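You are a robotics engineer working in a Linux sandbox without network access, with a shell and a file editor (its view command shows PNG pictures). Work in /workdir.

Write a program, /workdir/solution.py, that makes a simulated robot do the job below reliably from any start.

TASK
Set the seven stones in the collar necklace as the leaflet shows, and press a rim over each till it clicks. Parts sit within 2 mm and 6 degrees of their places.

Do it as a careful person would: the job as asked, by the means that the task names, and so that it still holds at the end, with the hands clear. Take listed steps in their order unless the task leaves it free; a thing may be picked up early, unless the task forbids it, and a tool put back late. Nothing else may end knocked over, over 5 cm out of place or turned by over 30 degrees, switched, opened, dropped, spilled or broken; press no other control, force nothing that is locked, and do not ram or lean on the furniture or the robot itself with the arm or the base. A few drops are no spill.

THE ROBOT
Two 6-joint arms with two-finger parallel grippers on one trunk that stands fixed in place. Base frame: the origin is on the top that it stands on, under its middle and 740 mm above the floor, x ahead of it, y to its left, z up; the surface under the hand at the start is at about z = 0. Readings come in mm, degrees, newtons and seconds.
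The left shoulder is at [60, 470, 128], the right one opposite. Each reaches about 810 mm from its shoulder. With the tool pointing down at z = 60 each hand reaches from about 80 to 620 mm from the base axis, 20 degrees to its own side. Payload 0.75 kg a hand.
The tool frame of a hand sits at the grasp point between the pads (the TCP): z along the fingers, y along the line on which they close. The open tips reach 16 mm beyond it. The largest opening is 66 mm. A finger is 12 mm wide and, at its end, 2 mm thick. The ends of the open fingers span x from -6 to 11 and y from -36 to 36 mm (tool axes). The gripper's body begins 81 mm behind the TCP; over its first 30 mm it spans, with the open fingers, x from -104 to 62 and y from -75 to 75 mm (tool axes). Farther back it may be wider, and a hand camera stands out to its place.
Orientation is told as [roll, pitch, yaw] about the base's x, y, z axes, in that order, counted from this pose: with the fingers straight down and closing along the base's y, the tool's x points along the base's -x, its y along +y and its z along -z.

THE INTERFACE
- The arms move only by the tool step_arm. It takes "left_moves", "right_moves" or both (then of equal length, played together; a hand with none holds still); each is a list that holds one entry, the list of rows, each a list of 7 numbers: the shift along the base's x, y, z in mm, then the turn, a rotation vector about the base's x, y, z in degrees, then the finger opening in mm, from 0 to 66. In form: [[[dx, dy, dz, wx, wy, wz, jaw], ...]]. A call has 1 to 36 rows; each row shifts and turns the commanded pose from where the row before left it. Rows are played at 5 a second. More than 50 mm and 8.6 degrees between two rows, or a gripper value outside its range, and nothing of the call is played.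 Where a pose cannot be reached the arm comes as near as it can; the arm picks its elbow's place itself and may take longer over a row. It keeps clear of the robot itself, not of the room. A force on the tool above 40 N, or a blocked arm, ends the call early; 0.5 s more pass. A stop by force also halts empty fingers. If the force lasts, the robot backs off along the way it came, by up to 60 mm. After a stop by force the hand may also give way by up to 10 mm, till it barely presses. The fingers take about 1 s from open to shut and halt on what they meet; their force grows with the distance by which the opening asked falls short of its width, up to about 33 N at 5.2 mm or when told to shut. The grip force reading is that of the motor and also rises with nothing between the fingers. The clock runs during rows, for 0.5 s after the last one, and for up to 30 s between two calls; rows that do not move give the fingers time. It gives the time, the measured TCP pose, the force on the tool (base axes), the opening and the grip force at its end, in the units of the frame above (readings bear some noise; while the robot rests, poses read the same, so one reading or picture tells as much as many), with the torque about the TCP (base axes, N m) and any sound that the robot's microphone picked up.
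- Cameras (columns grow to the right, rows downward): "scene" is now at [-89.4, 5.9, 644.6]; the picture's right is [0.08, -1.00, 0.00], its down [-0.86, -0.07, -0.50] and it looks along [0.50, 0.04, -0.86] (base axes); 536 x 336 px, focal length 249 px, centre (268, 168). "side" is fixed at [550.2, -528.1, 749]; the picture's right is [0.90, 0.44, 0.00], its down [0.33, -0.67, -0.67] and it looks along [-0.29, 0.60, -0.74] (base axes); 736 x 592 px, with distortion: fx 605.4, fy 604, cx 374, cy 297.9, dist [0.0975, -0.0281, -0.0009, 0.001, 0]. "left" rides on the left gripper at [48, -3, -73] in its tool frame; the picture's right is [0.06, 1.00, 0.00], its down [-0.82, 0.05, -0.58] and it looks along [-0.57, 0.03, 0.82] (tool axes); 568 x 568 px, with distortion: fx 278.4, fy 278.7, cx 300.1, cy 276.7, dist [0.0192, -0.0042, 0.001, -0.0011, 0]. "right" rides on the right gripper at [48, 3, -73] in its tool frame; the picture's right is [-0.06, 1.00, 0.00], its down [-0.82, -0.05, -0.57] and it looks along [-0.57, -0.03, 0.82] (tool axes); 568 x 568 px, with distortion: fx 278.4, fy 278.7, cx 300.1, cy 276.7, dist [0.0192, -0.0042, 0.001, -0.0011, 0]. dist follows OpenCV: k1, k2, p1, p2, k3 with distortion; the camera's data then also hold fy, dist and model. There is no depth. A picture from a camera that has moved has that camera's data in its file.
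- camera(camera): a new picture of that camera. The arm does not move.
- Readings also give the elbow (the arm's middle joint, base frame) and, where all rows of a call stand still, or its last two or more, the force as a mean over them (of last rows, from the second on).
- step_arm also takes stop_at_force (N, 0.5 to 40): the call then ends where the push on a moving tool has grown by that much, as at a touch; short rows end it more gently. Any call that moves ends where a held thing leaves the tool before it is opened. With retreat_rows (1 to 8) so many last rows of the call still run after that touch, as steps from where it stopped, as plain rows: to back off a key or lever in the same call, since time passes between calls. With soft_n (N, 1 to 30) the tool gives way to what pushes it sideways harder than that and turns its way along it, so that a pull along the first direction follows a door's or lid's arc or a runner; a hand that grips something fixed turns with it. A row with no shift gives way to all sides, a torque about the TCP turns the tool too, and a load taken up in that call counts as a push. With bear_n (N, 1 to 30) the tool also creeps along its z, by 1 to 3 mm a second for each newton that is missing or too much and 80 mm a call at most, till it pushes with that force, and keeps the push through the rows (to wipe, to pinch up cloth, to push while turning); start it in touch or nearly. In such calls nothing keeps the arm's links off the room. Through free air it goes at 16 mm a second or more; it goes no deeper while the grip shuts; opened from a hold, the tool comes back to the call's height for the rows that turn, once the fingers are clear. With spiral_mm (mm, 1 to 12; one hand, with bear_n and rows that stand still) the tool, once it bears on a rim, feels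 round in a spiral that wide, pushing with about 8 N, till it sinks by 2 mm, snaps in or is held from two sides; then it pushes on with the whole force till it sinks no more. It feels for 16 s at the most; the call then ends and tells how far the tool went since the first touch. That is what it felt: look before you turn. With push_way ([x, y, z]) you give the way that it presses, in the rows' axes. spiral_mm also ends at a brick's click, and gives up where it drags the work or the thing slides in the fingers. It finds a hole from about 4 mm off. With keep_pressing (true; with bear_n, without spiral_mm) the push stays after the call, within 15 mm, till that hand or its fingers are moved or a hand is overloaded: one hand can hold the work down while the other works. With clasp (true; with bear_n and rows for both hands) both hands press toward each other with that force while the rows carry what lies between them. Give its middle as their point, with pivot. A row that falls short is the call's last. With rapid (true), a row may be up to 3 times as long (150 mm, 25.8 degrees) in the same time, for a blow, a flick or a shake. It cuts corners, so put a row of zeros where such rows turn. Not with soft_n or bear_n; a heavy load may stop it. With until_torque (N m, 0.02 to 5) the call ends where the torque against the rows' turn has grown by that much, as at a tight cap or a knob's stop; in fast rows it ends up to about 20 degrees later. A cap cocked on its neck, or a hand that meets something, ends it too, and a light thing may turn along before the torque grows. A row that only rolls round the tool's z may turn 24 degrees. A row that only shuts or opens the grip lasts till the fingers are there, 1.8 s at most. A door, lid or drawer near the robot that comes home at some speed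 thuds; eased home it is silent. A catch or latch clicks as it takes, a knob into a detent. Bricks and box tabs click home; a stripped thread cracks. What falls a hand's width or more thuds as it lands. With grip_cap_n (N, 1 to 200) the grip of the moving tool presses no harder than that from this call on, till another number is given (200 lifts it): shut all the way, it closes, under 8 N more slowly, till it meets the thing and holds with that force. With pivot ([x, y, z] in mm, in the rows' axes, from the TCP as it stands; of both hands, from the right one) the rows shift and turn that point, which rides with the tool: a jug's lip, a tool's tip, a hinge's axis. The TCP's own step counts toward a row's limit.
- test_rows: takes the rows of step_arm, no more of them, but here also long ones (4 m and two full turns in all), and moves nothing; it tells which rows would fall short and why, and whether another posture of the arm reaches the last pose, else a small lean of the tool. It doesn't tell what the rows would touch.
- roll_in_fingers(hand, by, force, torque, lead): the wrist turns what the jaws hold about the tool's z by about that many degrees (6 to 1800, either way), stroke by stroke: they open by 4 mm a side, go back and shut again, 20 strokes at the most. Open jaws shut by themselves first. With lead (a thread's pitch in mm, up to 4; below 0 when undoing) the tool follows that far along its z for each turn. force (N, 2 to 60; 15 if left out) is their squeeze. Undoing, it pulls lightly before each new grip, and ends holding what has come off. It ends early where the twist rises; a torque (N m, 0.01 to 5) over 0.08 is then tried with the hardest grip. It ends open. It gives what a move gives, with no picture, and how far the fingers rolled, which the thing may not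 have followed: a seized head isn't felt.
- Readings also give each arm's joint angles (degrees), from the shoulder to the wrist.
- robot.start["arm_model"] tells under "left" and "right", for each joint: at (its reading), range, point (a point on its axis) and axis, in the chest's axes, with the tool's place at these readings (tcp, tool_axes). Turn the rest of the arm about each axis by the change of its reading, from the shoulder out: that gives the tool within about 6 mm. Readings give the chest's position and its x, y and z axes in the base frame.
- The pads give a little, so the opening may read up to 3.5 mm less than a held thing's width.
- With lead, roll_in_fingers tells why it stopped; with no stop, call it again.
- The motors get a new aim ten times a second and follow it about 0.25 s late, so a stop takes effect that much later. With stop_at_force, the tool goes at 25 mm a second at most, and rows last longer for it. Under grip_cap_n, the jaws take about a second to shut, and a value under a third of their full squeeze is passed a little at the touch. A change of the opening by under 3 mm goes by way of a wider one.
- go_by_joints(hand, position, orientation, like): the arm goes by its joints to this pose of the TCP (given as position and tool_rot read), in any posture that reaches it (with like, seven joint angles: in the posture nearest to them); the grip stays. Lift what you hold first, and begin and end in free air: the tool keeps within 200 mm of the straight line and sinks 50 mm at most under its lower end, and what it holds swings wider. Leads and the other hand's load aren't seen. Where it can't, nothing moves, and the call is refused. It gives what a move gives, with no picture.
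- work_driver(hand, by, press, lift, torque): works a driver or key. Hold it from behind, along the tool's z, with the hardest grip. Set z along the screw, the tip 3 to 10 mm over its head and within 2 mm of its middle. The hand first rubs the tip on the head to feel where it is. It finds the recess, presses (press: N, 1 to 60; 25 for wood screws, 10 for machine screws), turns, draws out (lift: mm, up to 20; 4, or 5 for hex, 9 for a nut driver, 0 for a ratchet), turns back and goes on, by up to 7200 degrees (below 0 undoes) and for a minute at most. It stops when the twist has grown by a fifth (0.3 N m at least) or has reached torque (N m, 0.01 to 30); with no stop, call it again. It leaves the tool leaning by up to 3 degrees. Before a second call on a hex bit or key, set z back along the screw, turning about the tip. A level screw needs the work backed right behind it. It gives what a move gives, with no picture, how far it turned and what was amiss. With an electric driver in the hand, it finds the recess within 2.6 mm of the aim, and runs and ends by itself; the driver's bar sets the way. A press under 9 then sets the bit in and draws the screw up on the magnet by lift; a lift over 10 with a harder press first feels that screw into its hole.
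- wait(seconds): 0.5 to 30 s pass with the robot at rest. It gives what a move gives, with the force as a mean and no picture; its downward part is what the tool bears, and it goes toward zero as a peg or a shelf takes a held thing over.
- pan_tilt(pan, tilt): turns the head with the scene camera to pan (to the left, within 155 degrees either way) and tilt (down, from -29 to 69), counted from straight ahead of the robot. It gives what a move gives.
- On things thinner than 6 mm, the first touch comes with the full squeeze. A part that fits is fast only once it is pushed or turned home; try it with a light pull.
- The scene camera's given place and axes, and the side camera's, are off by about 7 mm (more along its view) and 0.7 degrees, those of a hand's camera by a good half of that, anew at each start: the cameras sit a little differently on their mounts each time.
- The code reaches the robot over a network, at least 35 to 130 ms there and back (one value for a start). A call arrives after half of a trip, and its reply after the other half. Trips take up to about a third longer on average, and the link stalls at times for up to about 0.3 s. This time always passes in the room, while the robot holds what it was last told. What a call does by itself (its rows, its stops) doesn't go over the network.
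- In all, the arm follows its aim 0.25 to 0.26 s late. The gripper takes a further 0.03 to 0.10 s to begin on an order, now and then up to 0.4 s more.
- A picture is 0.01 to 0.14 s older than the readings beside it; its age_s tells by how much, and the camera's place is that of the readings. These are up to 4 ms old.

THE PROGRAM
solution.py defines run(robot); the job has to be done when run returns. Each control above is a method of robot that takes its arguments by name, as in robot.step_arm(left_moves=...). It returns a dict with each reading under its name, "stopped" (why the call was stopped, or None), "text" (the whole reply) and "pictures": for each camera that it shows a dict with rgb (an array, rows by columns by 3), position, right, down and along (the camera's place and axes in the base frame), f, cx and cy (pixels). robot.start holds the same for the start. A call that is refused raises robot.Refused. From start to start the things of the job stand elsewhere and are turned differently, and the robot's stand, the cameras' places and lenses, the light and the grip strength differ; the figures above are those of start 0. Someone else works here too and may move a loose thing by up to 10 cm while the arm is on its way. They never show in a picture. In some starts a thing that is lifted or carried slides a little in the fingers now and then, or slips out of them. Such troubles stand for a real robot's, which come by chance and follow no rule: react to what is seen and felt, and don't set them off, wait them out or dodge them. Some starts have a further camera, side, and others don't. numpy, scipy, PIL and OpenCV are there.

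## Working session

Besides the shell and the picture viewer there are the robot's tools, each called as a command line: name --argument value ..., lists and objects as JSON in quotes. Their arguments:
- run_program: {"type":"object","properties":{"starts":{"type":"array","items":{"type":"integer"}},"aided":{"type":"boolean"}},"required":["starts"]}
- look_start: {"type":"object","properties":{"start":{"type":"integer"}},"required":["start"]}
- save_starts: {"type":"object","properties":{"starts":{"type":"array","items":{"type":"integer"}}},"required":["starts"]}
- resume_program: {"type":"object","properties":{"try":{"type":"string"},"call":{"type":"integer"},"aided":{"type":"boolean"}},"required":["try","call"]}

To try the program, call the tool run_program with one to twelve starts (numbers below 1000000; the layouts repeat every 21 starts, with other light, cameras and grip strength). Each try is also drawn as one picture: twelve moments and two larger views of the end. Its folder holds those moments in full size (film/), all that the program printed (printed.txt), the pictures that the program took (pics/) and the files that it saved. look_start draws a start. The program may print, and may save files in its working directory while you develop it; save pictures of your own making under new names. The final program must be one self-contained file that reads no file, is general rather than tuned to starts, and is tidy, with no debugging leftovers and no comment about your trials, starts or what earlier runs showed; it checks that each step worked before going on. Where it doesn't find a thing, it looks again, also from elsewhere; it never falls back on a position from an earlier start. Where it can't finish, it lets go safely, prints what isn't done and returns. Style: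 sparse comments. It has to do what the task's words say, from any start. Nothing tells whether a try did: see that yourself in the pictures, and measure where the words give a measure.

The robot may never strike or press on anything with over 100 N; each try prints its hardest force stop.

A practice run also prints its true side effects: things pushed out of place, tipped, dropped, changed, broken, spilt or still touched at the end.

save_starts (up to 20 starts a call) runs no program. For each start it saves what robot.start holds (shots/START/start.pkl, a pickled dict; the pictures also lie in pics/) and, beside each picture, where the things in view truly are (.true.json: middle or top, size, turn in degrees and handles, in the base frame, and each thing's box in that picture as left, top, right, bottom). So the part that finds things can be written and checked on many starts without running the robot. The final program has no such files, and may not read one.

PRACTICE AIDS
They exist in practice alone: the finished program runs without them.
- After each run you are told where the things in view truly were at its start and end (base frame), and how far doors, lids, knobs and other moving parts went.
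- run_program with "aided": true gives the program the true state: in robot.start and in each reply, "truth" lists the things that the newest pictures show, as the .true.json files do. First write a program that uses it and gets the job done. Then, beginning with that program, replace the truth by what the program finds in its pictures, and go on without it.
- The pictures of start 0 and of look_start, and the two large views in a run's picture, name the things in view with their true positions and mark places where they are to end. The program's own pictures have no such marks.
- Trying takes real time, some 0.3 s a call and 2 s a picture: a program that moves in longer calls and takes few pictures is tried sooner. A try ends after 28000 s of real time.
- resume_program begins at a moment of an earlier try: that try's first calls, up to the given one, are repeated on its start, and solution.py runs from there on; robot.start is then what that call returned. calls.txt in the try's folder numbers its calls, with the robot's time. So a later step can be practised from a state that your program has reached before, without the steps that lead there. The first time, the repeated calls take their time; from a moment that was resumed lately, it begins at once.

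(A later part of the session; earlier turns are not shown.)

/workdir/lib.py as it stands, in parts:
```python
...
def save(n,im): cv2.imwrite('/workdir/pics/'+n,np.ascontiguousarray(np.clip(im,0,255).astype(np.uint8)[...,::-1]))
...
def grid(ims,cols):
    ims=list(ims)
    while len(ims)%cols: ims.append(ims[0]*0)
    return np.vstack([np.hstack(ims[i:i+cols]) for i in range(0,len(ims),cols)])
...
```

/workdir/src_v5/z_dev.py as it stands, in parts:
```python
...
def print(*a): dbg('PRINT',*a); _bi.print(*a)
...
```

```bash
cd /workdir; cat solution.py | sed -n 1020,1360p; cat lib.py; cat src/z_dev.py
```

```text
class Job:
    def __init__(self, robot):
        self.robot, self.bench = robot, Bench()
        self.hands, self.busy = [], set()

    def find_board(self):
        picture = self.robot.start['pictures']['scene']
        for pan, tilt in ((0, 55), (20, 50), (-20, 50), (0, 40), (0, 65), (0, 55)):
            score, origin, yaw = locate_board(View(picture))
            if score > .6:
                return origin, yaw
            self.robot.pan_tilt(pan=pan, tilt=tilt)
            picture = self.robot.camera(camera='scene')['pictures']['scene']
        raise Trouble('the work board is not in sight')

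    def park(self, hand):
        hand.travel(np.array([-70, 285 * hand.side, 175.]), 0, jaw=66)
        self.busy.discard(hand)

    def use(self, hand):
        for other in self.busy - {hand}:
            self.park(other)
        self.busy.add(hand)

    def look(self, hand, must_match=True):
        view = hand.picture()
        if not hand.locate(view, self.bench) and must_match:
            raise Trouble(f'the {hand.name} camera does not recognise the board')
        return view.placed(*hand.camera_pose())

    def look_from(self, hand, x, y, z, yaw, must_match=False):
        """The place and the yaw in degrees are those for the left hand; the right one mirrors them."""
        self.use(hand)
        hand.travel(np.array([x, y * hand.side, z], float), yaw * DEG * hand.side, jaw=66)
        return self.look(hand, must_match)

    def calibrate(self, hand):
        for x, y, yaw in ((-50, 40, 0), (-70, 70, -15), (-60, 100, -30), (-80, 50, 0)):
            y += max(0, hand.distance(np.array([x, (y - 30) * hand.side, 0])) - REACH + 15)
            try:
                hand.balance_colours(self.look_from(hand, x, y, 170, yaw, True))
                self.look_from(hand, x + 5, y - 30, 95, yaw, True)
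                if hand.find_fingers():
                    return
            except Trouble as trouble:
                print(trouble)
        raise Trouble(f'the {hand.name} hand cannot be calibrated')

    def prepare(self):
        origin, yaw = self.find_board()
        self.hands = [Hand(self.robot, name, origin, yaw) for name in ('left', 'right')]
        self.busy = set(self.hands)
        feet = [np.zeros(3)] + [hand.chain.points[0] * (1, 1, 0) for hand in self.hands]
        self.bench.pole, *self.bench.shoulders = (feet - origin) @ turn(UP * yaw)
        for hand in reversed(self.hands):
            self.calibrate(hand)
            self.park(hand)
            self.bench.survey(self.look(hand, False))
        for kind in reversed(RADIUS):
            self.search(kind)

    def search(self, kind, height=175):
        """Looks round from place after place until all loose parts of this kind are known."""
        hands = self.hands[::-1 if is_rim(kind) else 1]
        for x, y, yaw in LOOKOUTS:
            for hand in hands:
                if self.bench.lacks(kind):
                    self.bench.survey(self.look_from(hand, x, y, height, yaw))
        if self.bench.lacks(kind):
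            x, y = np.clip(self.bench.let_go_at[:2], (-70, -70), (-30, 70))
            hand = min(hands, key=lambda hand: hand.distance(np.array([x, y, 0])))
            aside = self.look_from(hand, x - 70, y * hand.side, 90, -90)
            self.bench.survey_collar(self.look_from(hand, x, y * hand.side, 90, -90), aside, kind)

    def grasp_for(self, hand, part, yaws=None):
        """The fingertips' place and the yaw that leave the most room round a part."""
        opening, best = 2 * part.radius + 9, (-np.inf,)
        ahead = -part.foot[:2] / max(norm(part.foot[:2]), 120)
        for yaw in yaws or hand.yaws:
            R = upright(yaw)
            tips = part.foot + 3 * part.axes[:, 2] - 1.3 * UP
            under = self.bench.height(gripper_points(opening - 6)[:12] @ R.T + tips).max()
            lift = np.clip(under + .7 - tips[2], 0, 1.5)
            merit = (self.bench.room(tips + UP * lift, R, opening) - lift - 15 * abs(R[:, 1] @ part.axes[:, 2])
                     - 1.5 * R[:2, 0] @ ahead - .7 * np.sin(yaw * hand.side))
            best = max(best, (merit, yaw, tips + UP * lift), key=lambda choice: choice[0])
        return best[2], best[1]

    def look_aside(self, hand, part, yaw):
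        """A view of a part from one side, for telling which way up it lies."""
        across = upright(yaw)[:, 1]
        across *= np.copysign(85, across @ (np.array([-40, 150 * hand.side, 0]) - part.foot))
        hand.travel(np.r_[(part.foot + across)[:2], CARRY], yaw, jaw=66)
        return self.look(hand, False)

    def sight(self, hand, part, spread, aside=None):
        view = self.look(hand, False)
        seen, quality = self.bench.measure(view, part.kind, part.foot, spread)
        if quality < .3:
            raise Trouble(f'the {part.kind} is no longer where it was')
        return self.bench.either_way_up(seen, view, aside) if aside else seen

    def pick(self, hand, part):
        self.use(hand)
        bench, kind, width = self.bench, part.kind, 2 * part.radius
        bench.loose.remove(part)
        tips, yaw = self.grasp_for(hand, part)
        aside = self.look_aside(hand, part, yaw) if kind in bench.upset else None
        hand.travel(tips + UP * max(24, BLOCK[4] + 9 - tips[2]), yaw, jaw=width + 9)
        part = self.sight(hand, part, 2.5, aside)
        tips, best_yaw = self.grasp_for(hand, part)
        if part.tilt > LEVEL or bench.room(tips, upright(yaw), width + 9) < 2:
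            yaw = best_yaw
        cornered = ground(part.foot) <= MAT[4] and bench.room(tips, upright(yaw), width + 9) < 1
        if cornered or part.tilt > LEVEL and bench.missed(part) % 2:
            self.drag_clear(hand, part)
            raise Trouble(f'the {kind} lay badly for a grasp')
        if norm((tips - hand.tips)[:2]) > 3 or hand.tips[2] > tips[2] + 29 or abs(yaw - hand.yaw) > 10 * DEG:
            hand.go((tips + UP * 18, yaw))
            part = self.sight(hand, part, 2.5 if part.inverted else 1.5, aside)
        tips = self.grasp_for(hand, part, [yaw])[0]
        hand.go((tips + UP * .5, yaw))
        self.close_on(hand, part, tips)

    def drag_clear(self, hand, part):
        """Slides a part to level ground with the shut fingertips: a rim by its hole, a stone by its slope."""
        bench, level = self.bench, ground(part.foot)
        along = np.linspace(0, 1, 9)[:, None, None]
        track = part.foot + compass(24) * (part.radius - 4 + 14 * along)
        way = min(compass(16), key=lambda way: abs(bench.height(track + way * 28 * along) - level).mean())
        hook = part.foot - way * (0 if is_rim(part.kind) else .65 * part.radius)
        above = hook + UP * (14 + part.radius * np.sin(part.tilt))
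        hook[2] = max(level + 4.5, bench.height(hook + way * 24 * along).max() + 2.5)
        yaw = max(hand.yaws, key=lambda yaw: bench.room(hook + UP * 5, upright(yaw), 0)
                  + 3 * abs(upright(yaw)[:, 1] @ way) - abs(yaw - hand.yaw) / 2)
        hand.go((np.r_[hook[:2], hand.tips[2]], yaw), jaw=0)
        hand.go((above, yaw))
        hand.settle(above, 1., 1.5)
        hand.nudge(hook, learn=False)
        hand.nudge(hand.tips + way * 24 - UP * 2.5, learn=False)
        hand.go((hand.tips + UP * 30, yaw))

    def close_on(self, hand, part, tips):
        """Grips a part; anew and lower if the fingers ride up on it."""
        tolerance = 1.1 if is_rim(part.kind) else .7
        for lower in (0, .6, 1.2):
            if lower:
                hand.release()
            hand.settle(tips - UP * lower, 1., tolerance)
            hand.shut_on(part)
            if hand.tips[2] < tips[2] + 2.6 * tolerance:
                break
        hand.hold(part)

    def check_load(self, hand, view):
        """Refines where the part sits between the fingers."""
        load = hand.load()
        seen, share = load.fitted(view, 1.2)
        shift = hand.tool.T @ (seen.foot - load.foot)
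        if share < .3 or norm(shift) > 3:
            raise Trouble(f'the {load.kind} has shifted in the fingers')
        hand.held.foot[0] += .55 * shift[0]

    def put_down(self, hand):
        """Lays the held part on a free, level place that both hands reach."""
        bench = self.bench
        p, R = bench.block_pose()
        spots = [R @ (np.r_[COLLAR_MIDDLE, 0] + r * way) + p for r in (0, 16, 32) for way in compass(12)]
        spots += [np.array([BOARD[0] - 38, y, 0.]) for y in range(-120, 121, 20)]
        spots = [np.r_[spot[:2], bench.height(spot)] for spot in spots]
        spot = min(spots, key=lambda spot: max(other.distance(spot) for other in self.hands) + 60 * (spot[2] == 0)
                   + sum(20 * max(0, 55 - norm((part.foot - spot)[:2])) for part in bench.loose))
        self.lay(hand, spot, -90 * DEG * hand.side if spot[2] else 0)

    def lay(self, hand, spot, yaw):
        load = hand.load()
        rise = load.radius * np.sin(load.tilt)
        hand.travel(spot + UP * (rise + hand.held.foot[2] + 10), yaw)
        self.look(hand, False)
        hand.lower(spot[2] + rise)
        self.bench.loose.append(Part(load.kind, np.r_[hand.load().foot[:2], spot[2]], inverted=load.inverted))
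        hand.release()
        self.bench.touch_block()

    def turn_over(self, hand):
        """Rights a part on a corner of the block, where the hand can lean far one way and then the other."""
        bench, radius = self.bench, hand.held.radius
        p, R = bench.block_pose()
        corner, opening = R @ (-72, (102 - radius) * hand.side, BLOCK[4]) + p, 2 * radius + 9
        above = corner + UP * 40

        def room(yaws):
            return (bench.room(corner + UP * 7, upright(yaws[0], TAKE_PITCH), opening)
                    + bench.room(corner + UP * 12, upright(yaws[1], LEAVE_PITCH), opening))

        take, leave = max(np.array([(-195, -15), (-205, -25), (-215, -35)]) * DEG * hand.side, key=room)
        self.lay(hand, corner, take)
        part = bench.loose.pop()
        hand.go((above, take))
        hand.go((above, take), pitch=TAKE_PITCH, jaw=opening)
        part, share = part.fitted(self.look(hand), 2.5)
        if share < .3:
            raise Trouble(f'the {part.kind} is no longer where it was')
        hand.slant(part.foot + UP * 9 + 4 * hand.tool[:, 2], take, TAKE_PITCH, 1.2)
        hand.shut_on(part)
        hand.hold(part)
        hand.go((above, take), pitch=TAKE_PITCH)
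        hand.go((above, take), (above, leave))
        self.look(hand, False)
        hand.go((above, leave), pitch=LEAVE_PITCH)
        hanging = max(8, hand.tips[2] - hand.load().solid()[:, 2].min())
        ahead = hand.tool[:, 2] * (1, 1, 0) * (radius - 5)
        hand.slant(corner + ahead + UP * (hanging + 1), leave, LEAVE_PITCH, 2.5)
        hand.release()
        hand.go((above, leave), pitch=LEAVE_PITCH)
        hand.go((above + UP * 25, leave), jaw=66)
        bench.let_go_at = corner
        bench.survey(self.look(hand, False))

    def insert(self, hand, i):
        """Puts the held stone into its cup, or presses the held rim over its stone."""
        bench, kind = self.bench, hand.held.kind
        yaw = -90 * DEG * hand.side - CUP_ANGLES[i] + bench.block[2]

        def hover():
            mouth = np.r_[bench.seat(i, kind)[:2], CUP_WALL]
            return mouth + hand.glide() * (5 if is_rim(kind) else 3) - hand.tool @ hand.held.foot

        hand.travel(bench.seat(i, kind) + UP * 20 - upright(yaw) @ hand.held.foot, yaw)
        self.check_load(hand, self.look(hand))
        hand.go((hover(), yaw))
        self.look(hand)
        hand.settle(hover(), .5, 2., hand.glide())
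        bench.touch_block()
        hand.lower(bench.seat(i, kind)[2])
        if is_rim(kind):
            for force in (2, 5, 9):
                if not hand.clicked:
                    hand.press(force)
            if not hand.clicked:
                raise Trouble(f'the {kind} did not click')
        bench.filled[i] += 1
        hand.release()
        hand.go((hand.tips + UP * 20, yaw))
        if not (hand.clicked if is_rim(kind) else bench.shows_stone(self.look(hand, False), i, 1.5)):
            bench.filled[i] -= 1
            bench.loose.append(bench.resting(kind, bench.seat(i, kind)))
            raise Trouble(f'the {kind} does not sit in its place')

    def step(self, i, kind):
        """Takes a part one move nearer to its place; far parts are handed over by way of a spot in the middle."""
        part = min(self.bench.known(kind), key=lambda part: (self.bench.missed(part) // 2, norm(part.foot[:2])))
        seat = self.bench.seat(i, kind)
        near = min(self.hands, key=lambda hand: hand.distance(part.foot))
        best = min(self.hands, key=lambda hand: max(hand.distance(part.foot), hand.distance(seat)))
        direct = max(best.distance(part.foot), best.distance(seat)) < max(REACH, near.distance(part.foot) + 40)
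        hand = best if direct else near
        if self.attempt(self.pick, hand, part):
            action = (self.insert, hand, i) if direct and hand.load().tilt < LEVEL else (self.put_down, hand)
            if self.attempt(*((self.turn_over, hand) if hand.held.inverted else action)):
                return
            self.bench.let_go_at = hand.tips
        else:
            self.bench.misses.append(part.foot)
        self.bench.upset.add(kind)
        if not any(self.attempt(self.recover, hand, i) for _ in range(3)):
            raise Trouble(f'the {hand.name} hand does not get clear')

    def recover(self, hand, i):
        """Gets the hand clear, takes a new look at things and lays down what it still holds."""
        if hand.anchored:
            self.bench.filled[i] += 1
        if hand.anchored or hand.jaw == 0 and not hand.held:
            hand.release()
        self.bench.touch_block(4)
        hand.travel(np.r_[hand.tips[:2], 100], hand.yaw)
        if hand.held:
            self.look(hand, False)
            self.put_down(hand)
        else:
            hand.travel(np.r_[hand.tips[:2], 140], hand.yaw, jaw=66)
            self.bench.survey(self.look(hand, False))

    def inspect_stones(self):
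        """A cup counts as empty again if neither hand's camera sees its stone."""
        doubtful = range(len(CUPS))
        for hand in sorted(self.hands, key=lambda hand: hand not in self.busy):
            if doubtful:
                view = self.look_from(hand, -60, 30, 130, 0)
                doubtful = [i for i in doubtful if not self.bench.shows_stone(view, i, 2.5)]
        for i in doubtful:
            self.bench.filled[i] = 0

    def work(self):
        self.prepare()
        tries = Counter()
        while self.bench.to_do():
            task = i, kind = self.bench.to_do()[0]
            tries[task] += 1
            if tries[task] > 12:
                raise Trouble(f'the {kind} for cup {i + 1} cannot be found or set')
            self.search(kind, 175 if tries[task] % 2 else 135)
            if task in self.bench.to_do() and self.bench.known(kind):
                self.step(i, kind)
            if not is_rim(kind) and all(self.bench.filled):
                self.inspect_stones()

    def finish(self):
        """Empties the hands and takes them away from the work."""
        for hand in list(self.busy):
            if hand.held and not hand.anchored:
                self.attempt(self.put_down, hand)
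            if hand.jaw == 0:
                self.attempt(hand.release)
            if not self.attempt(self.park, hand):
                self.attempt(self.park, hand)

    def attempt(self, action, *arguments):
        try:
            action(*arguments)
            return True
        except (Trouble, self.robot.Refused, np.linalg.LinAlgError) as trouble:
            print(trouble)
            return False


def run(robot):
    job = Job(robot)
    job.attempt(job.work)
    job.finish()
    left = [f'{kind} at cup {i + 1}' for i, kind in job.bench.to_do()]
    print('Not done (cups counted from the left): ' + ', '.join(left) if left else 'All stones and rims are set.')
import pickle,json,time,glob
import os
exec(''.join(open(f).read() for f in sorted(glob.glob('/workdir/src/[a-y]_*.py'))))
np.set_printoptions(precision=2,suppress=True,linewidth=200)
def save(n,im): cv2.imwrite('/workdir/pics/'+n,np.ascontiguousarray(np.clip(im,0,255).astype(np.uint8)[...,::-1]))
def mk(d):
    v=View.__new__(View); v.__dict__=d; return v
def short(n): return n.replace(' cabochon','').replace(' bezel','')
def grid(ims,cols):
    ims=list(ims)
    while len(ims)%cols: ims.append(ims[0]*0)
    return np.vstack([np.hstack(ims[i:i+cols]) for i in range(0,len(ims),cols)])
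def loadrun(run):
    D=pickle.load(open(f'/workdir/runs/{run}/log.pkl','rb'))
    files=sorted((f for f in glob.glob(f'/workdir/runs/{run}/pics/*.png') if not os.path.basename(f).startswith('000')),key=lambda f:int(os.path.basename(f).split('_')[0]))
    cams=[(n,r) for n,k,a,r in D['log'] if r.get('pictures')]
    assert len(files)==len(cams),(len(files),len(cams))
    D['file']={n:f for (n,r),f in zip(cams,files)}; D['reply']={n:r for n,k,a,r in D['log']}
    return D
def viewof(D,rec):
    n,h,tag,p,R,gain,tips,tool,opening=rec[:9]
    pic=dict(D['reply'][n]['pictures'][h]); pic['rgb']=cv2.imread(D['file'][n])[...,::-1]
    v=View(pic); v.rgb*=gain
    v=v.placed(p,R)
    return v.without(s@tool.T+tips for s in finger_solids(opening)) if h!='scene' else v
def zoom(v,X,half=70,s=3,pts=(),text='',gamma=.8):
    c=np.round(v.project(np.array(X,float))).astype(int)
    im=np.pad(v.rgb,((400,400),(400,400),(0,0)))[c[1]+400-half:c[1]+400+half,c[0]+400-half:c[0]+400+half]
    im=cv2.resize(255*(np.clip(im,0,255)/255)**gamma,None,fx=s,fy=s,interpolation=cv2.INTER_CUBIC)
    im=np.ascontiguousarray(np.clip(im,0,255).astype(np.uint8))
    for uv,col in pts:
        for u in uv: cv2.circle(im,tuple(np.int32((u-c+half+.5)*s*8-4)),9,col,-1,cv2.LINE_AA,3)
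    im=np.ascontiguousarray(im[::-1,::-1]); cv2.putText(im,text,(3,14),0,.45,(255,255,0),1,cv2.LINE_AA); return im


import pickle as _pk, time as _time, traceback as _tb, builtins as _bi, sys as _sys
np.set_printoptions(precision=2,suppress=True,linewidth=200)
DROP=0
_out=open('dev.txt','w',buffering=1)
def dbg(*a): _bi.print(*a,file=_out)
def print(*a): dbg('PRINT',*a); _bi.print(*a)
class Rec:
    def __init__(s,robot):
        s.r=robot; s.start=robot.start; s.Refused=robot.Refused; s.n=0; s.log=[]; s.truth=robot.start.get('truth'); s.last=robot.start; s.views=[]; s.lessons=[]; s.pics=0
        s.rng=np.random.default_rng(int(abs(sum(robot.start['left_position']))*1000))
    def __getattr__(s,k):
        f=getattr(s.r,k)
        def g(**a):
            s.n+=1; r=f(**a); s.pics+=k=='camera'
            if r.get('truth'): s.truth=r['truth']
            if 't' in r: s.last=r
            rr=dict(r); rr['pictures']={c:{x:y for x,y in p.items() if x!='rgb'} for c,p in (r.get('pictures') or {}).items()}
            s.log.append((s.n,k,a,rr))
            if k=='step_arm':
                for line in r.get('text','').splitlines():
                    if not line.startswith(('left_','right_','left joints','right joints','chest','head ','t:','stops so')): dbg('   TEXT',s.n,line[:250])
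            return r
        return g
    def dump(s,**extra): _pk.dump(dict(log=s.log,views=s.views,lessons=s.lessons,start={k:v for k,v in s.start.items() if k!='pictures'},**extra),open('log.pkl','wb'))
def _wrap(cls,name):
    def deco(g):
        f=getattr(cls,name); setattr(cls,name,lambda self,*a,**k:g(f,self,*a,**k))
    return deco
_M=[None]; _tag=['']; _R=[None]; _J=[None]
@_wrap(Match,'__init__')
def _(f,s,*a,**k):
    f(s,*a,**k)
    if len(s.shift)==9: _M[0]=s
@_wrap(Hand,'locate')
def _(f,h,view,bench):
    before=h.tips; ok=f(h,view,bench); r=h.robot; m=_M[0]
    dbg(f'  {r.n} look {h.name[0]}','' if ok else 'LOST','tips',h.tips,'yaw %.0f'%(h.yaw/DEG),'lean',h.tool[:2,2]/DEG,'corr',h.tips-before,m.hits,'%.2f'%m.share,'blk',bench.block*[1,1,1/DEG],'op',h.opening)
    r.views.append((r.n,h.name,_tag[0],*h.camera_pose(),h.gain.copy(),h.tips,h.tool,h.opening,h.load().__dict__ if h.held else None,bench.block.copy(),list(bench.filled),[p.__dict__ for p in bench.loose]))
    return ok
@_wrap(Hand,'follow')
def _(f,h,path,jaw=None,learn=True):
    goal=h.pose(path[-1])[0]; d=norm(goal-h.tips); q0=h.q.copy(); n=h.robot.n; f(h,path,jaw,learn); r=h.robot
    if r.n==n: return
    dbg(f'    {r.n} move {h.name[0]} {_sys._getframe(2).f_code.co_name} d={d:.1f} miss',h.tips-goal,'F',r.last[h.name+'_ft_force'],'reach %.0f'%h.distance(goal),'' if learn else 'contact')
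    r.lessons.append((r.n,h.name,q0,path[-1],h.q.copy(),learn))
@_wrap(Hand,'play')
def _(f,h,aims,jaws=None):
    r=h.robot
    if DROP and h.held and jaws is None and not h.clicked:
        hit=np.flatnonzero(r.rng.random(len(aims))<DROP)
        if len(hit) and len(aims)>12 and 2<hit[0]<len(aims)-4:
            k=hit[0]; aims=list(aims[:k+3]); aims+=[aims[-1]]*9; jaws=[0]*k+[h.opening+5]*3; jaws+=[0]*(len(aims)-len(jaws))
            held,h.held=h.held,None; f(h,aims,jaws)
            dbg(f'{r.n} INJECTED DROP {held.kind} tips',h.tips,'op',h.opening)
            if h.opening>2*held.radius-5: h.held=held; raise Trouble('injected: caught again')
            raise Trouble('injected drop')
    return f(h,aims,jaws)
@_wrap(Hand,'press')
def _(f,h,force):
    z=h.tips; f(h,force); dbg(f'    {h.robot.n} PRESS',force,h.tips-z,h.robot.log[-2][3][h.name+'_ft_force'])
@_wrap(Hand,'find_fingers')
def _(f,h):
    ok=f(h); dbg('  fingers',ok,h.lens_from_tips-h.lens+h.TIPS,'gain',h.gain); return ok
@_wrap(Hand,'release')
def _(f,h):
    dbg('  release at',h.load().foot if h.held else None,'tips',h.tips); f(h)
@_wrap(Hand,'hold')
def _(f,h,part):
    f(h,part); dbg('  hold','INV' if part.inverted else '',part.kind,part.foot,'tilt %.0f'%(part.tilt/DEG),'offset',h.held.foot,'op',h.opening,_truth(part))
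def _work(t):
    B=next((t for T in [_R[0].start['truth']]+[l[3].get('truth') or [] for l in _R[0].log] for t in T if 'block' in t['name']),dict(centre=(0,0)))
    return np.r_[np.subtract(t['centre'][:2],B['centre'][:2]),t['foot_top_z'][0]]
def _sv(f,b,view,*a,**k):
    f(b,view,*a,**k); dbg('  survey',a[1:],b.filled,[(p.kind[:6],*p.foot.round().astype(int).tolist(),int(p.tilt/DEG)) for p in b.loose])
    r=_R[0]
    if r.truth:
        T=[(t['name'][:6],_work(t),t['tilt']) for t in r.truth if 'cabo' in t['name'] or 'rim' in t['name']]
        dbg('  truth unknown',[(n,*p.round().astype(int).tolist(),a) for n,p,a in T if a>3 or all(norm((p-q.foot)[:2])>4 for q in b.loose) and all(norm((p-b.seat(i,'lapis'))[:2])>3 or b.filled[i]<=(n in('small ','medium','large ')) for i in range(7))])
_wrap(Bench,'survey')(_sv); _wrap(Bench,'survey_collar')(_sv)
@_wrap(Part,'fitted')
def _(f,p,view,spread):
    r=f(p,view,spread); who=_sys._getframe(2).f_code.co_name
    if who not in('measure','either_way_up','_'): dbg('  fit',who,_tag[0],p.kind,'shift',r[0].foot-p.foot,'share %.2f'%r[1],_truth(p))
    return r
@_wrap(Bench,'either_way_up')
def _(f,b,p,*v):
    r=f(b,p,*v); out=[]
    for q in (p,Part(p.kind,p.foot,p.axes,True) if is_rim(p.kind) else Part(p.kind,[*p.foot[:2],b.height(p.foot)],inverted=True)):
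        (a,s),(c,t)=q.fitted(v[0],2.),q.fitted(v[1],3.); out.append('%.2f %.2f d%.1f m%.2f'%(s,t,norm(a.foot-c.foot),s+t-min(6,norm(a.foot-c.foot))/5+q.tilt))
    dbg('  WAYUP',p.kind,p.foot.round(),'mt%.0f'%(p.tilt/DEG),'INV' if r.inverted else 'UP',out,_truth(r)); return r
@_wrap(Job,'close_on')
def _(f,j,h,p,tips):
    dbg('  room',j.bench.room(tips,upright(h.yaw),2*p.radius+9),'z %.0f'%p.foot[2]); return f(j,h,p,tips)
def _truth(p):
    r=_R[0]
    if not r.truth: return ''
    c=[(_work(t),t['tilt']) for t in r.truth if t['name'].replace(' bezel','').startswith(p.kind)]
    if not c: return ''
    c=min(c,key=lambda c:norm(c[0]-p.foot)); return f'truth-model {c[0]-p.foot} tilt {c[1]}'
for _n in('pick','insert','put_down','recover','search','calibrate','inspect_stones','turn_over','drag_clear'):
    @_wrap(Job,_n)
    def _(f,j,*a,_n=_n):
        r=j.robot; _tag[0]=_n; _J[0]=j
        if _n!='search': dbg(f'{r.n} t={r.last["t"]:.0f} {_n.upper()}',*[getattr(x,'name',None) or (f'{x.kind} {x.foot}' if isinstance(x,Part) else x) for x in a],j.bench.seat(a[1],a[0].held.kind) if _n=='insert' else '')
        return f(j,*a)
_run=run
def run(robot):
    _R[0]=robot=Rec(robot); t=_time.time()
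    try: _run(robot)
    except Exception: print(_tb.format_exc())
    finally: robot.dump(); print('END calls',robot.n,'pics',robot.pics,'sim %.0f'%robot.last['t'],'real %.0f'%(_time.time()-t),'cpu %.0f'%_time.process_time())
```

```bash
cd /workdir; cat > t70.py <<'E'
from lib import *
R='runs/027_start109/pics/'
ims=[cv2.imread(R+f'{n:03d}_{h}.png')[...,::-1] for n,h in ((8,'right'),(11,'right'),(16,'left'),(18,'left'),(20,'left'),(23,'left'))]
save('s109.png',grid(ims,3))
print(open(R+'020_left.json').read()); print(open(R+'000_left.json').read())
E
python t70.py
```

```text
{"position": [238.8, -13.3, 184.9], "right": [-0.1107, 0.9907, -0.079], "down": [0.8224, 0.1359, 0.5524], "along": [0.558, -0.0038, -0.8298], "f": 278.4, "cx": 300.1, "cy": 276.7, "fy": 278.7, "dist": [0.0192, -0.0042, 0.001, -0.0011, 0], "model": "radial", "age_s": 0.026}
{"position": [307.4, 218.4, 299.9], "right": [-0.061, 0.9981, 0.0071], "down": [0.821, 0.046, 0.5691], "along": [0.5677, 0.0406, -0.8222], "f": 278.4, "cx": 300.1, "cy": 276.7, "fy": 278.7, "dist": [0.0192, -0.0042, 0.001, -0.0011, 0], "model": "radial", "age_s": 0.052}
```

View /workdir/pics/s109.png

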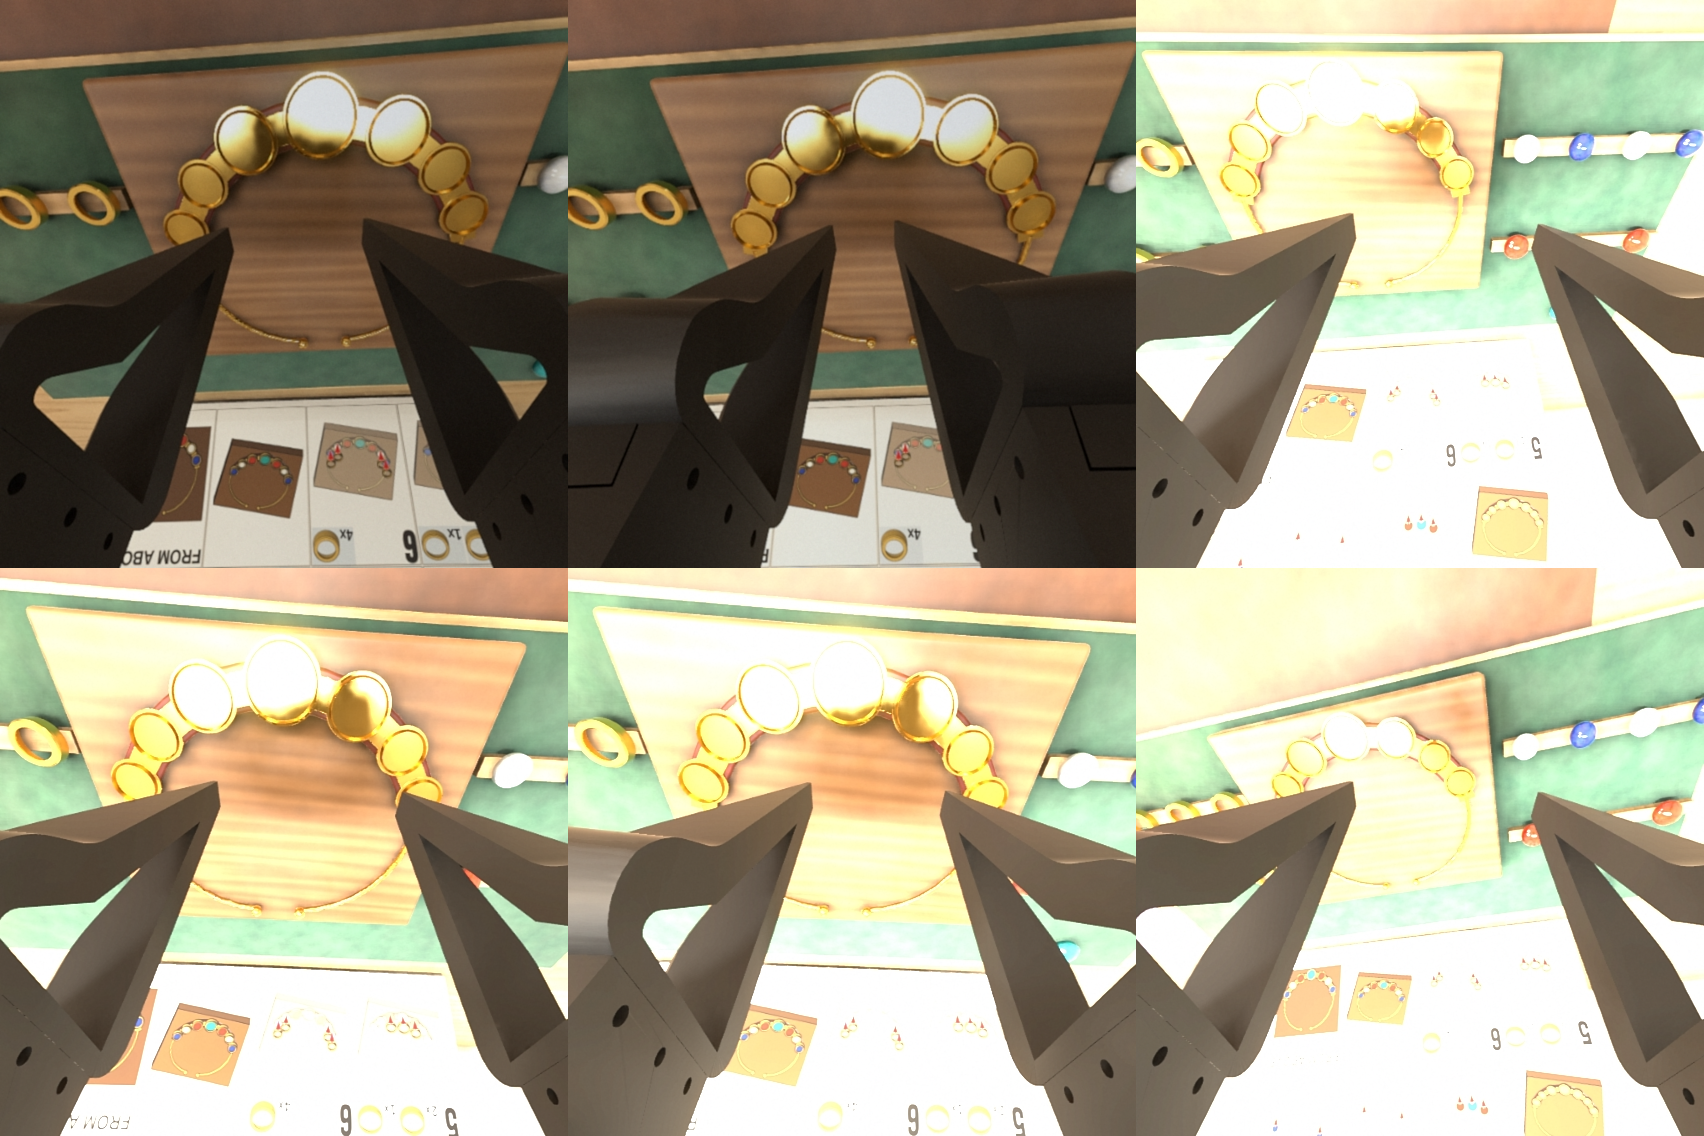

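```bash
cd /workdir; cat > t71.py <<'E'
from lib import *
R='runs/027_start109/pics/'
ims=[cv2.resize(cv2.imread(R+f'{n:03d}_{h}.png')[...,::-1],(568,568)) for n,h in ((0,'right'),(0,'left'),(0,'scene'),(13,'right'),(37,'left'),(42,'left'))]
save('s109.png',grid(ims,3))
seen={}
for d in sorted(glob.glob('runs/*_start*'))+sorted(glob.glob('shots/*')):
    s=int(d.split('start')[-1].split('/')[-1])
    out=[]
    for h in('left','right'):
        fs=sorted(glob.glob(f'{d}/pics/*_{h}.png'))[:4]
        if not fs: continue
        out.append([ (int(np.median(cv2.imread(f)[500:560,5:60])), int(cv2.imread(f).mean())) for f in fs[:3]])
    if out and (s not in seen or len(out[0])>len(seen[s][0])): seen[s]=out
for s in sorted(seen): print(s,seen[s])
E
python t71.py
```

```text
0 [[(22, 108), (25, 104), (27, 81)], [(23, 115), (25, 101), (33, 84)]]
1 [[(21, 106), (26, 101), (26, 94)], [(34, 123), (36, 121), (33, 112)]]
2 [[(34, 122), (31, 102), (33, 101)], [(34, 113), (37, 113), (40, 117)]]
3 [[(38, 130), (40, 114), (45, 118)], [(27, 107), (29, 115), (25, 93)]]
4 [[(24, 101), (22, 92), (28, 101)], [(37, 128), (38, 125), (29, 104)]]
5 [[(34, 130), (35, 122), (33, 111)], [(12, 114), (15, 115), (13, 97)]]
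6 [[(30, 133), (24, 104), (25, 97)], [(25, 95), (27, 105), (26, 92)]]
7 [[(25, 101), (28, 98), (29, 90)], [(26, 102), (26, 97), (27, 96)]]
8 [[(32, 125), (31, 106), (42, 116)], [(27, 115), (25, 103), (25, 103)]]
9 [[(34, 115), (33, 110), (34, 102)], [(29, 109), (31, 108), (29, 101)]]
10 [[(28, 112), (31, 99), (35, 103)], [(26, 108), (28, 107), (33, 119)]]
11 [[(29, 106), (31, 100), (29, 95)], [(28, 100), (27, 97), (26, 90)]]
12 [[(36, 149), (25, 99), (28, 99)], [(30, 111), (31, 111), (27, 98)]]
13 [[(27, 109), (39, 128), (35, 128)], [(27, 96), (56, 117), (70, 105)]]
14 [[(33, 118), (38, 114), (40, 114)], [(29, 107), (28, 101), (24, 88)]]
15 [[(31, 137), (29, 120), (31, 114)], [(29, 107), (34, 112), (39, 116)]]
16 [[(33, 117), (34, 116), (35, 110)], [(34, 121), (32, 116), (27, 95)]]
17 [[(25, 101), (27, 94), (32, 98)], [(28, 107), (29, 103), (29, 102)]]
18 [[(25, 104), (26, 90), (27, 88)], [(33, 114), (29, 101), (34, 112)]]
19 [[(26, 107), (30, 106), (23, 87)], [(16, 117), (14, 104), (15, 109)]]
20 [[(24, 100), (30, 99), (31, 94)], [(34, 105), (33, 101), (31, 95)]]
21 [[(11, 125), (10, 105), (13, 111)], [(26, 102), (28, 106), (26, 95)]]
22 [[(34, 122), (30, 104), (31, 98)], [(29, 110), (29, 101), (31, 105)]]
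23 [[(27, 117), (25, 102), (29, 100)], [(28, 114), (26, 100), (30, 113)]]
24 [[(24, 103), (32, 105), (27, 88)], [(23, 106), (22, 105), (20, 97)]]
25 [[(29, 111), (31, 110), (30, 101)], [(32, 117), (31, 108), (32, 111)]]
26 [[(37, 124), (35, 101), (35, 95)], [(36, 116), (33, 107), (33, 102)]]
27 [[(35, 123), (38, 113), (37, 111)], [(29, 102), (31, 107), (28, 100)]]
28 [[(38, 123), (38, 111), (33, 95)], [(29, 104), (27, 96), (26, 89)]]
29 [[(28, 108), (27, 97), (26, 85)], [(29, 111), (30, 107), (28, 102)]]
30 [[(28, 111), (34, 117), (32, 106)], [(25, 92), (28, 96), (25, 88)]]
31 [[(32, 125), (30, 100), (30, 92)], [(27, 103), (24, 96), (23, 88)]]
32 [[(37, 118), (38, 103), (36, 98)], [(32, 111), (34, 113), (28, 96)]]
33 [[(15, 113), (15, 101), (16, 97)], [(34, 127), (33, 117), (33, 115)]]
34 [[(27, 100), (31, 99), (27, 89)], [(29, 101), (28, 95), (26, 91)]]
35 [[(29, 109), (31, 100), (33, 101)], [(30, 106), (32, 112), (31, 104)]]
36 [[(33, 122), (33, 110), (33, 102)], [(29, 99), (30, 98), (29, 92)]]
37 [[(31, 127), (33, 116), (32, 106)], [(33, 127), (31, 126), (28, 106)]]
38 [[(25, 103), (33, 109), (33, 102)], [(28, 109), (28, 98), (28, 98)]]
39 [[(34, 116), (34, 108), (36, 103)], [(30, 106), (32, 107), (28, 96)]]
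41 [[(20, 90), (23, 93), (23, 82)], [(29, 102), (30, 102), (27, 93)]]
42 [[(27, 102), (28, 100), (25, 84)], [(26, 104), (26, 100), (22, 85)]]
43 [[(32, 106), (35, 111), (31, 92)], [(26, 107), (27, 101), (24, 93)]]
44 [[(27, 102), (29, 100), (29, 93)], [(26, 102), (28, 101), (23, 84)]]
45 [[(29, 104), (35, 99), (35, 98)], [(15, 82), (22, 97), (17, 83)]]
46 [[(30, 105), (30, 95), (32, 97)], [(35, 117), (30, 105), (36, 112)]]
47 [[(19, 81), (28, 91), (24, 78)], [(28, 112), (25, 103), (24, 100)]]
48 [[(35, 126), (35, 116), (32, 105)], [(41, 142), (43, 145), (40, 137)]]
49 [[(35, 120), (35, 108), (38, 110)], [(26, 97), (25, 94), (22, 80)]]
50 [[(32, 118), (41, 118), (38, 101)], [(35, 130), (32, 116), (31, 114)]]
51 [[(30, 114), (26, 94), (23, 81)], [(26, 91), (34, 105), (36, 107)]]
52 [[(35, 139), (40, 127), (35, 109)], [(27, 123), (21, 113), (21, 102)]]
53 [[(25, 116), (22, 95), (27, 102)], [(35, 128), (37, 120), (38, 119)]]
54 [[(23, 124), (25, 120), (23, 111)], [(32, 119), (29, 101), (36, 116)]]
55 [[(33, 118), (34, 109), (32, 101)], [(16, 114), (11, 90), (13, 94)]]
56 [[(25, 111), (27, 104), (25, 95)], [(30, 108), (24, 94), (28, 100)]]
57 [[(23, 98), (25, 97), (26, 94)], [(26, 102), (23, 89), (25, 91)]]
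58 [[(35, 114), (36, 111), (41, 107)], [(33, 119), (33, 116), (29, 102)]]
59 [[(31, 111), (29, 99), (32, 102)], [(29, 107), (31, 106), (27, 97)]]
60 [[(28, 112), (31, 103), (31, 95)], [(24, 108), (24, 104), (18, 86)]]
61 [[(216, 112), (142, 122), (81, 108)], [(29, 110), (28, 106), (28, 103)]]
63 [[(24, 124), (24, 106), (26, 104)], [(34, 118), (31, 110), (26, 94)]]
64 [[(37, 102), (37, 99), (41, 95)], [(25, 98), (27, 100), (24, 90)]]
65 [[(29, 110), (31, 104), (33, 104)], [(29, 104), (30, 101), (27, 91)]]
66 [[(36, 139), (33, 110), (29, 98)], [(29, 112), (25, 99), (27, 98)]]
67 [[(39, 138), (33, 110), (37, 117)], [(16, 106), (14, 97), (13, 90)]]
68 [[(34, 117), (35, 112), (35, 104)], [(32, 117), (37, 119), (32, 105)]]
69 [[(36, 120), (41, 121), (39, 113)], [(37, 122), (34, 114), (32, 106)]]
70 [[(29, 106), (31, 104), (28, 90)], [(30, 123), (23, 109), (30, 121)]]
71 [[(28, 117), (30, 104), (27, 85)], [(33, 118), (29, 102), (24, 89)]]
72 [[(32, 124), (29, 103), (26, 85)], [(28, 107), (33, 111), (27, 100)]]
73 [[(29, 118), (40, 117), (41, 114)], [(36, 121), (33, 108), (30, 101)]]
74 [[(26, 104), (29, 100), (27, 92)], [(30, 114), (33, 111), (30, 103)]]
75 [[(24, 99), (28, 98), (31, 97)], [(27, 104), (28, 102), (26, 94)]]
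76 [[(30, 126), (23, 92), (24, 88)], [(25, 107), (25, 102), (24, 92)]]
77 [[(24, 101), (28, 96), (31, 102)], [(17, 111), (18, 110), (18, 106)]]
78 [[(22, 96), (26, 94), (26, 89)], [(36, 101), (35, 107), (38, 108)]]
79 [[(38, 134), (35, 111), (37, 110)], [(31, 112), (31, 109), (36, 113)]]
80 [[(41, 139), (44, 127), (50, 131)], [(32, 118), (38, 122), (35, 113)]]
81 [[(36, 119), (26, 93), (33, 98)], [(28, 105), (24, 95), (26, 95)]]
82 [[(30, 113), (30, 103), (29, 95)], [(24, 99), (22, 91), (21, 85)]]
84 [[(26, 108), (26, 96), (26, 91)], [(30, 101), (30, 99), (32, 102)]]
85 [[(26, 105), (29, 103), (30, 97)], [(24, 117), (23, 116), (26, 118)]]
86 [[(23, 99), (24, 90), (33, 107)], [(28, 107), (23, 90), (28, 100)]]
87 [[(26, 108), (28, 95), (26, 85)], [(36, 124), (33, 113), (28, 99)]]
88 [[(15, 92), (15, 92), (17, 87)], [(31, 124), (29, 119), (29, 112)]]
89 [[(61, 108), (91, 97), (63, 100)], [(31, 107), (32, 105), (29, 96)]]
90 [[(30, 112), (28, 98), (31, 97)], [(32, 115), (35, 113), (35, 113)]]
91 [[(34, 123), (35, 113), (29, 92)], [(29, 110), (30, 113), (30, 103)]]
92 [[(32, 122), (29, 103), (31, 98)], [(35, 116), (39, 117), (32, 102)]]
93 [[(26, 98), (28, 96), (29, 91)], [(28, 114), (26, 106), (26, 102)]]
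94 [[(29, 123), (27, 98), (30, 99)], [(30, 106), (33, 110), (31, 103)]]
95 [[(26, 87), (32, 97), (29, 83)], [(27, 103), (26, 94), (27, 95)]]
96 [[(18, 92), (25, 91), (29, 93)], [(28, 109), (28, 103), (25, 90)]]
97 [[(31, 104), (35, 104), (34, 96)], [(29, 112), (27, 102), (28, 98)]]
98 [[(24, 93), (29, 95), (31, 99)], [(25, 100), (25, 94), (23, 88)]]
99 [[(33, 112), (35, 104), (42, 107)], [(32, 127), (26, 105), (31, 112)]]
100 [[(26, 107), (30, 108), (26, 91)], [(23, 115), (23, 107), (20, 92)]]
101 [[(31, 122), (33, 116), (38, 118)], [(13, 116), (14, 102), (15, 103)]]
102 [[(23, 133), (22, 104), (27, 111)], [(12, 105), (13, 103), (14, 99)]]
103 [[(23, 96), (23, 86), (26, 92)], [(27, 112), (22, 95), (24, 99)]]
105 [[(33, 118), (31, 101), (31, 96)], [(28, 105), (28, 102), (27, 94)]]
106 [[(26, 102), (25, 92), (25, 86)], [(38, 130), (34, 114), (34, 114)]]
107 [[(24, 103), (25, 94), (26, 87)], [(27, 101), (27, 95), (24, 89)]]
108 [[(14, 97), (18, 99), (19, 103)], [(29, 103), (28, 97), (28, 95)]]
109 [[(116, 214), (101, 198), (87, 180)], [(32, 107), (34, 104), (28, 93)]]
110 [[(41, 129), (40, 116), (47, 123)], [(40, 133), (35, 119), (34, 113)]]
```

View /workdir/pics/s109.png

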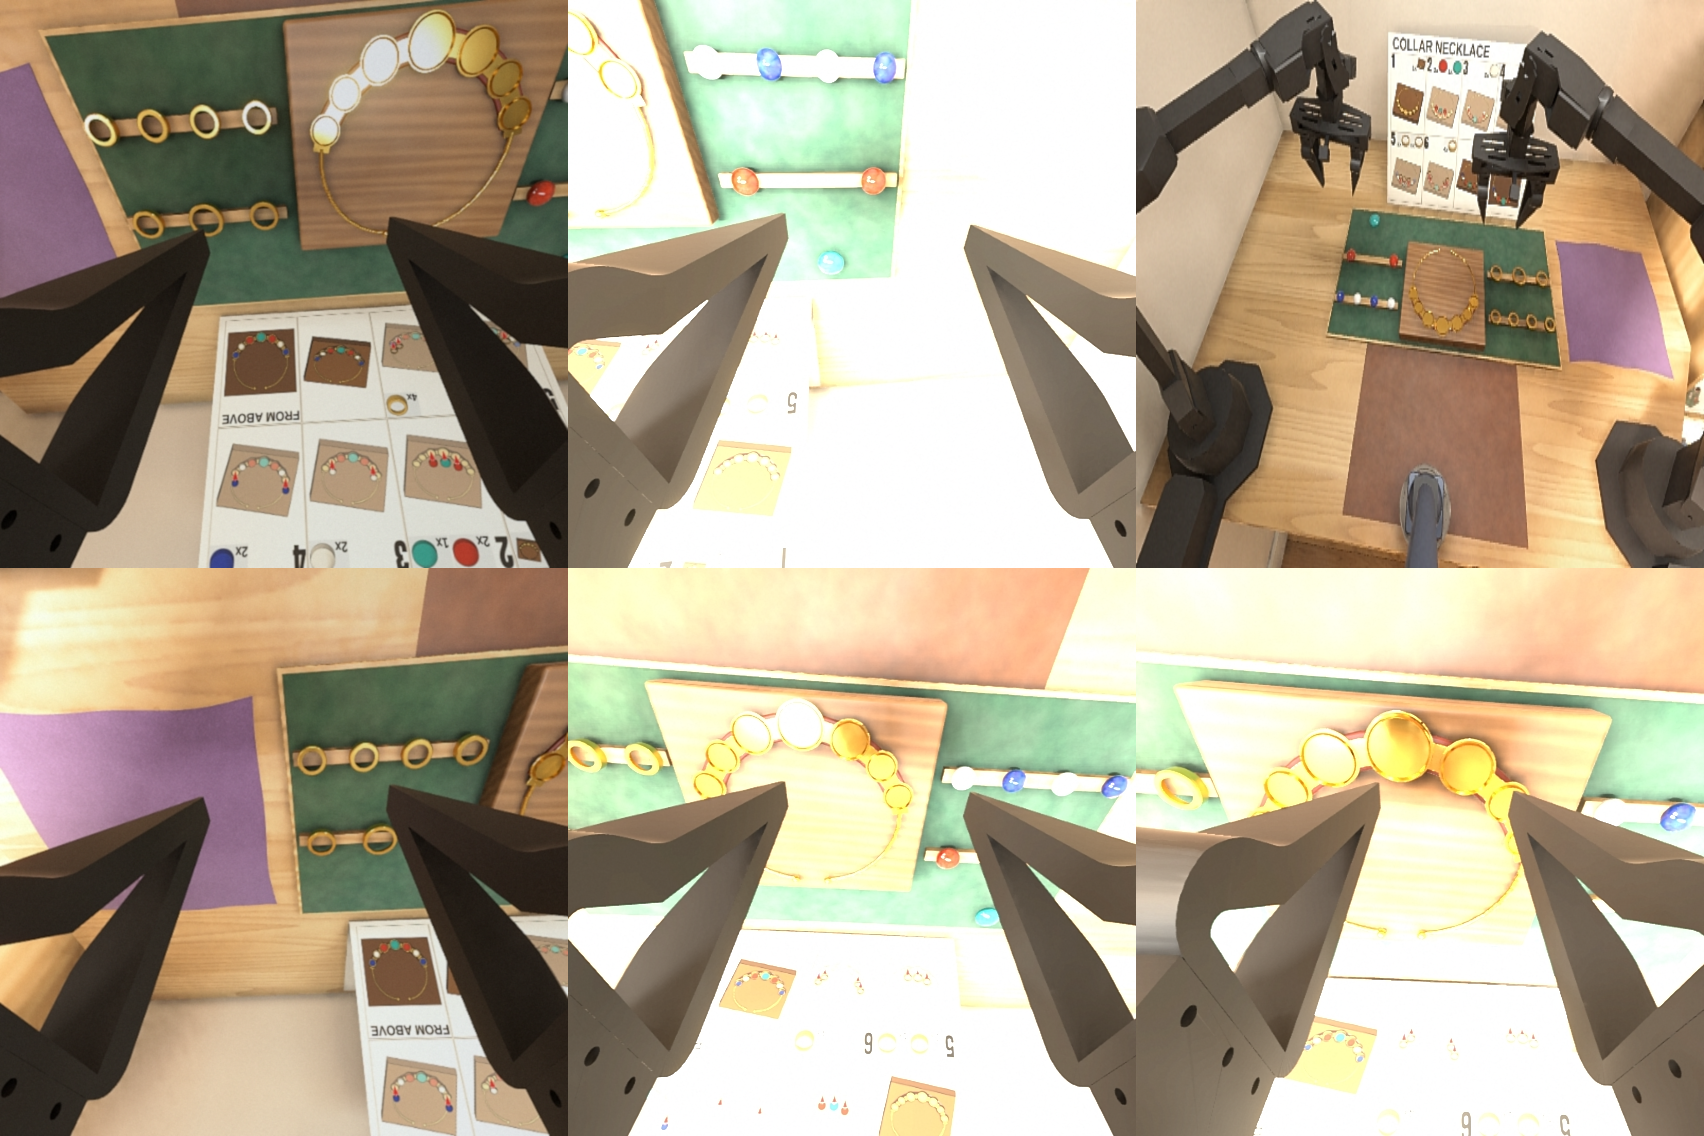

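save_starts --starts '[1000,1001,1002,1003,1004,1005,1006,1007,1008,1009,1010,1011,1012,1013,1014,1015,1016,1017,1018,1019]'

```text
shots/1000: start.pkl, pics/000_scene.true.json, pics/000_right.true.json, pics/000_left.true.json, pics/000_side.true.json
shots/1001: start.pkl, pics/000_scene.true.json, pics/000_right.true.json, pics/000_left.true.json, pics/000_side.true.json
shots/1002: start.pkl, pics/000_scene.true.json, pics/000_right.true.json, pics/000_left.true.json, pics/000_side.true.json
shots/1003: start.pkl, pics/000_scene.true.json, pics/000_right.true.json, pics/000_left.true.json, pics/000_side.true.json
shots/1004: start.pkl, pics/000_scene.true.json, pics/000_right.true.json, pics/000_left.true.json, pics/000_side.true.json
shots/1005: start.pkl, pics/000_scene.true.json, pics/000_right.true.json, pics/000_left.true.json, pics/000_side.true.json
shots/1006: start.pkl, pics/000_scene.true.json, pics/000_right.true.json, pics/000_left.true.json, pics/000_side.true.json
shots/1007: start.pkl, pics/000_scene.true.json, pics/000_right.true.json, pics/000_left.true.json, pics/000_side.true.json
shots/1008: start.pkl, pics/000_scene.true.json, pics/000_right.true.json, pics/000_left.true.json, pics/000_side.true.json
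shots/1009: start.pkl, pics/000_scene.true.json, pics/000_right.true.json, pics/000_left.true.json, pics/000_side.true.json
shots/1010: start.pkl, pics/000_scene.true.json, pics/000_right.true.json, pics/000_left.true.json, pics/000_side.true.json
shots/1011: start.pkl, pics/000_scene.true.json, pics/000_right.true.json, pics/000_left.true.json, pics/000_side.true.json
shots/1012: start.pkl, pics/000_scene.true.json, pics/000_right.true.json, pics/000_left.true.json, pics/000_side.true.json
shots/1013: start.pkl, pics/000_scene.true.json, pics/000_right.true.json, pics/000_left.true.json, pics/000_side.true.json
shots/1014: start.pkl, pics/000_scene.true.json, pics/000_right.true.json, pics/000_left.true.json, pics/000_side.true.json
shots/1015: start.pkl, pics/000_scene.true.json, pics/000_right.true.json, pics/000_left.true.json, pics/000_side.true.json
shots/1016: start.pkl, pics/000_scene.true.json, pics/000_right.true.json, pics/000_left.true.json, pics/000_side.true.json
shots/1017: start.pkl, pics/000_scene.true.json, pics/000_right.true.json, pics/000_left.true.json, pics/000_side.true.json
shots/1018: start.pkl, pics/000_scene.true.json, pics/000_right.true.json, pics/000_left.true.json, pics/000_side.true.json
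shots/1019: start.pkl, pics/000_scene.true.json, pics/000_right.true.json, pics/000_left.true.json, pics/000_side.true.json
```

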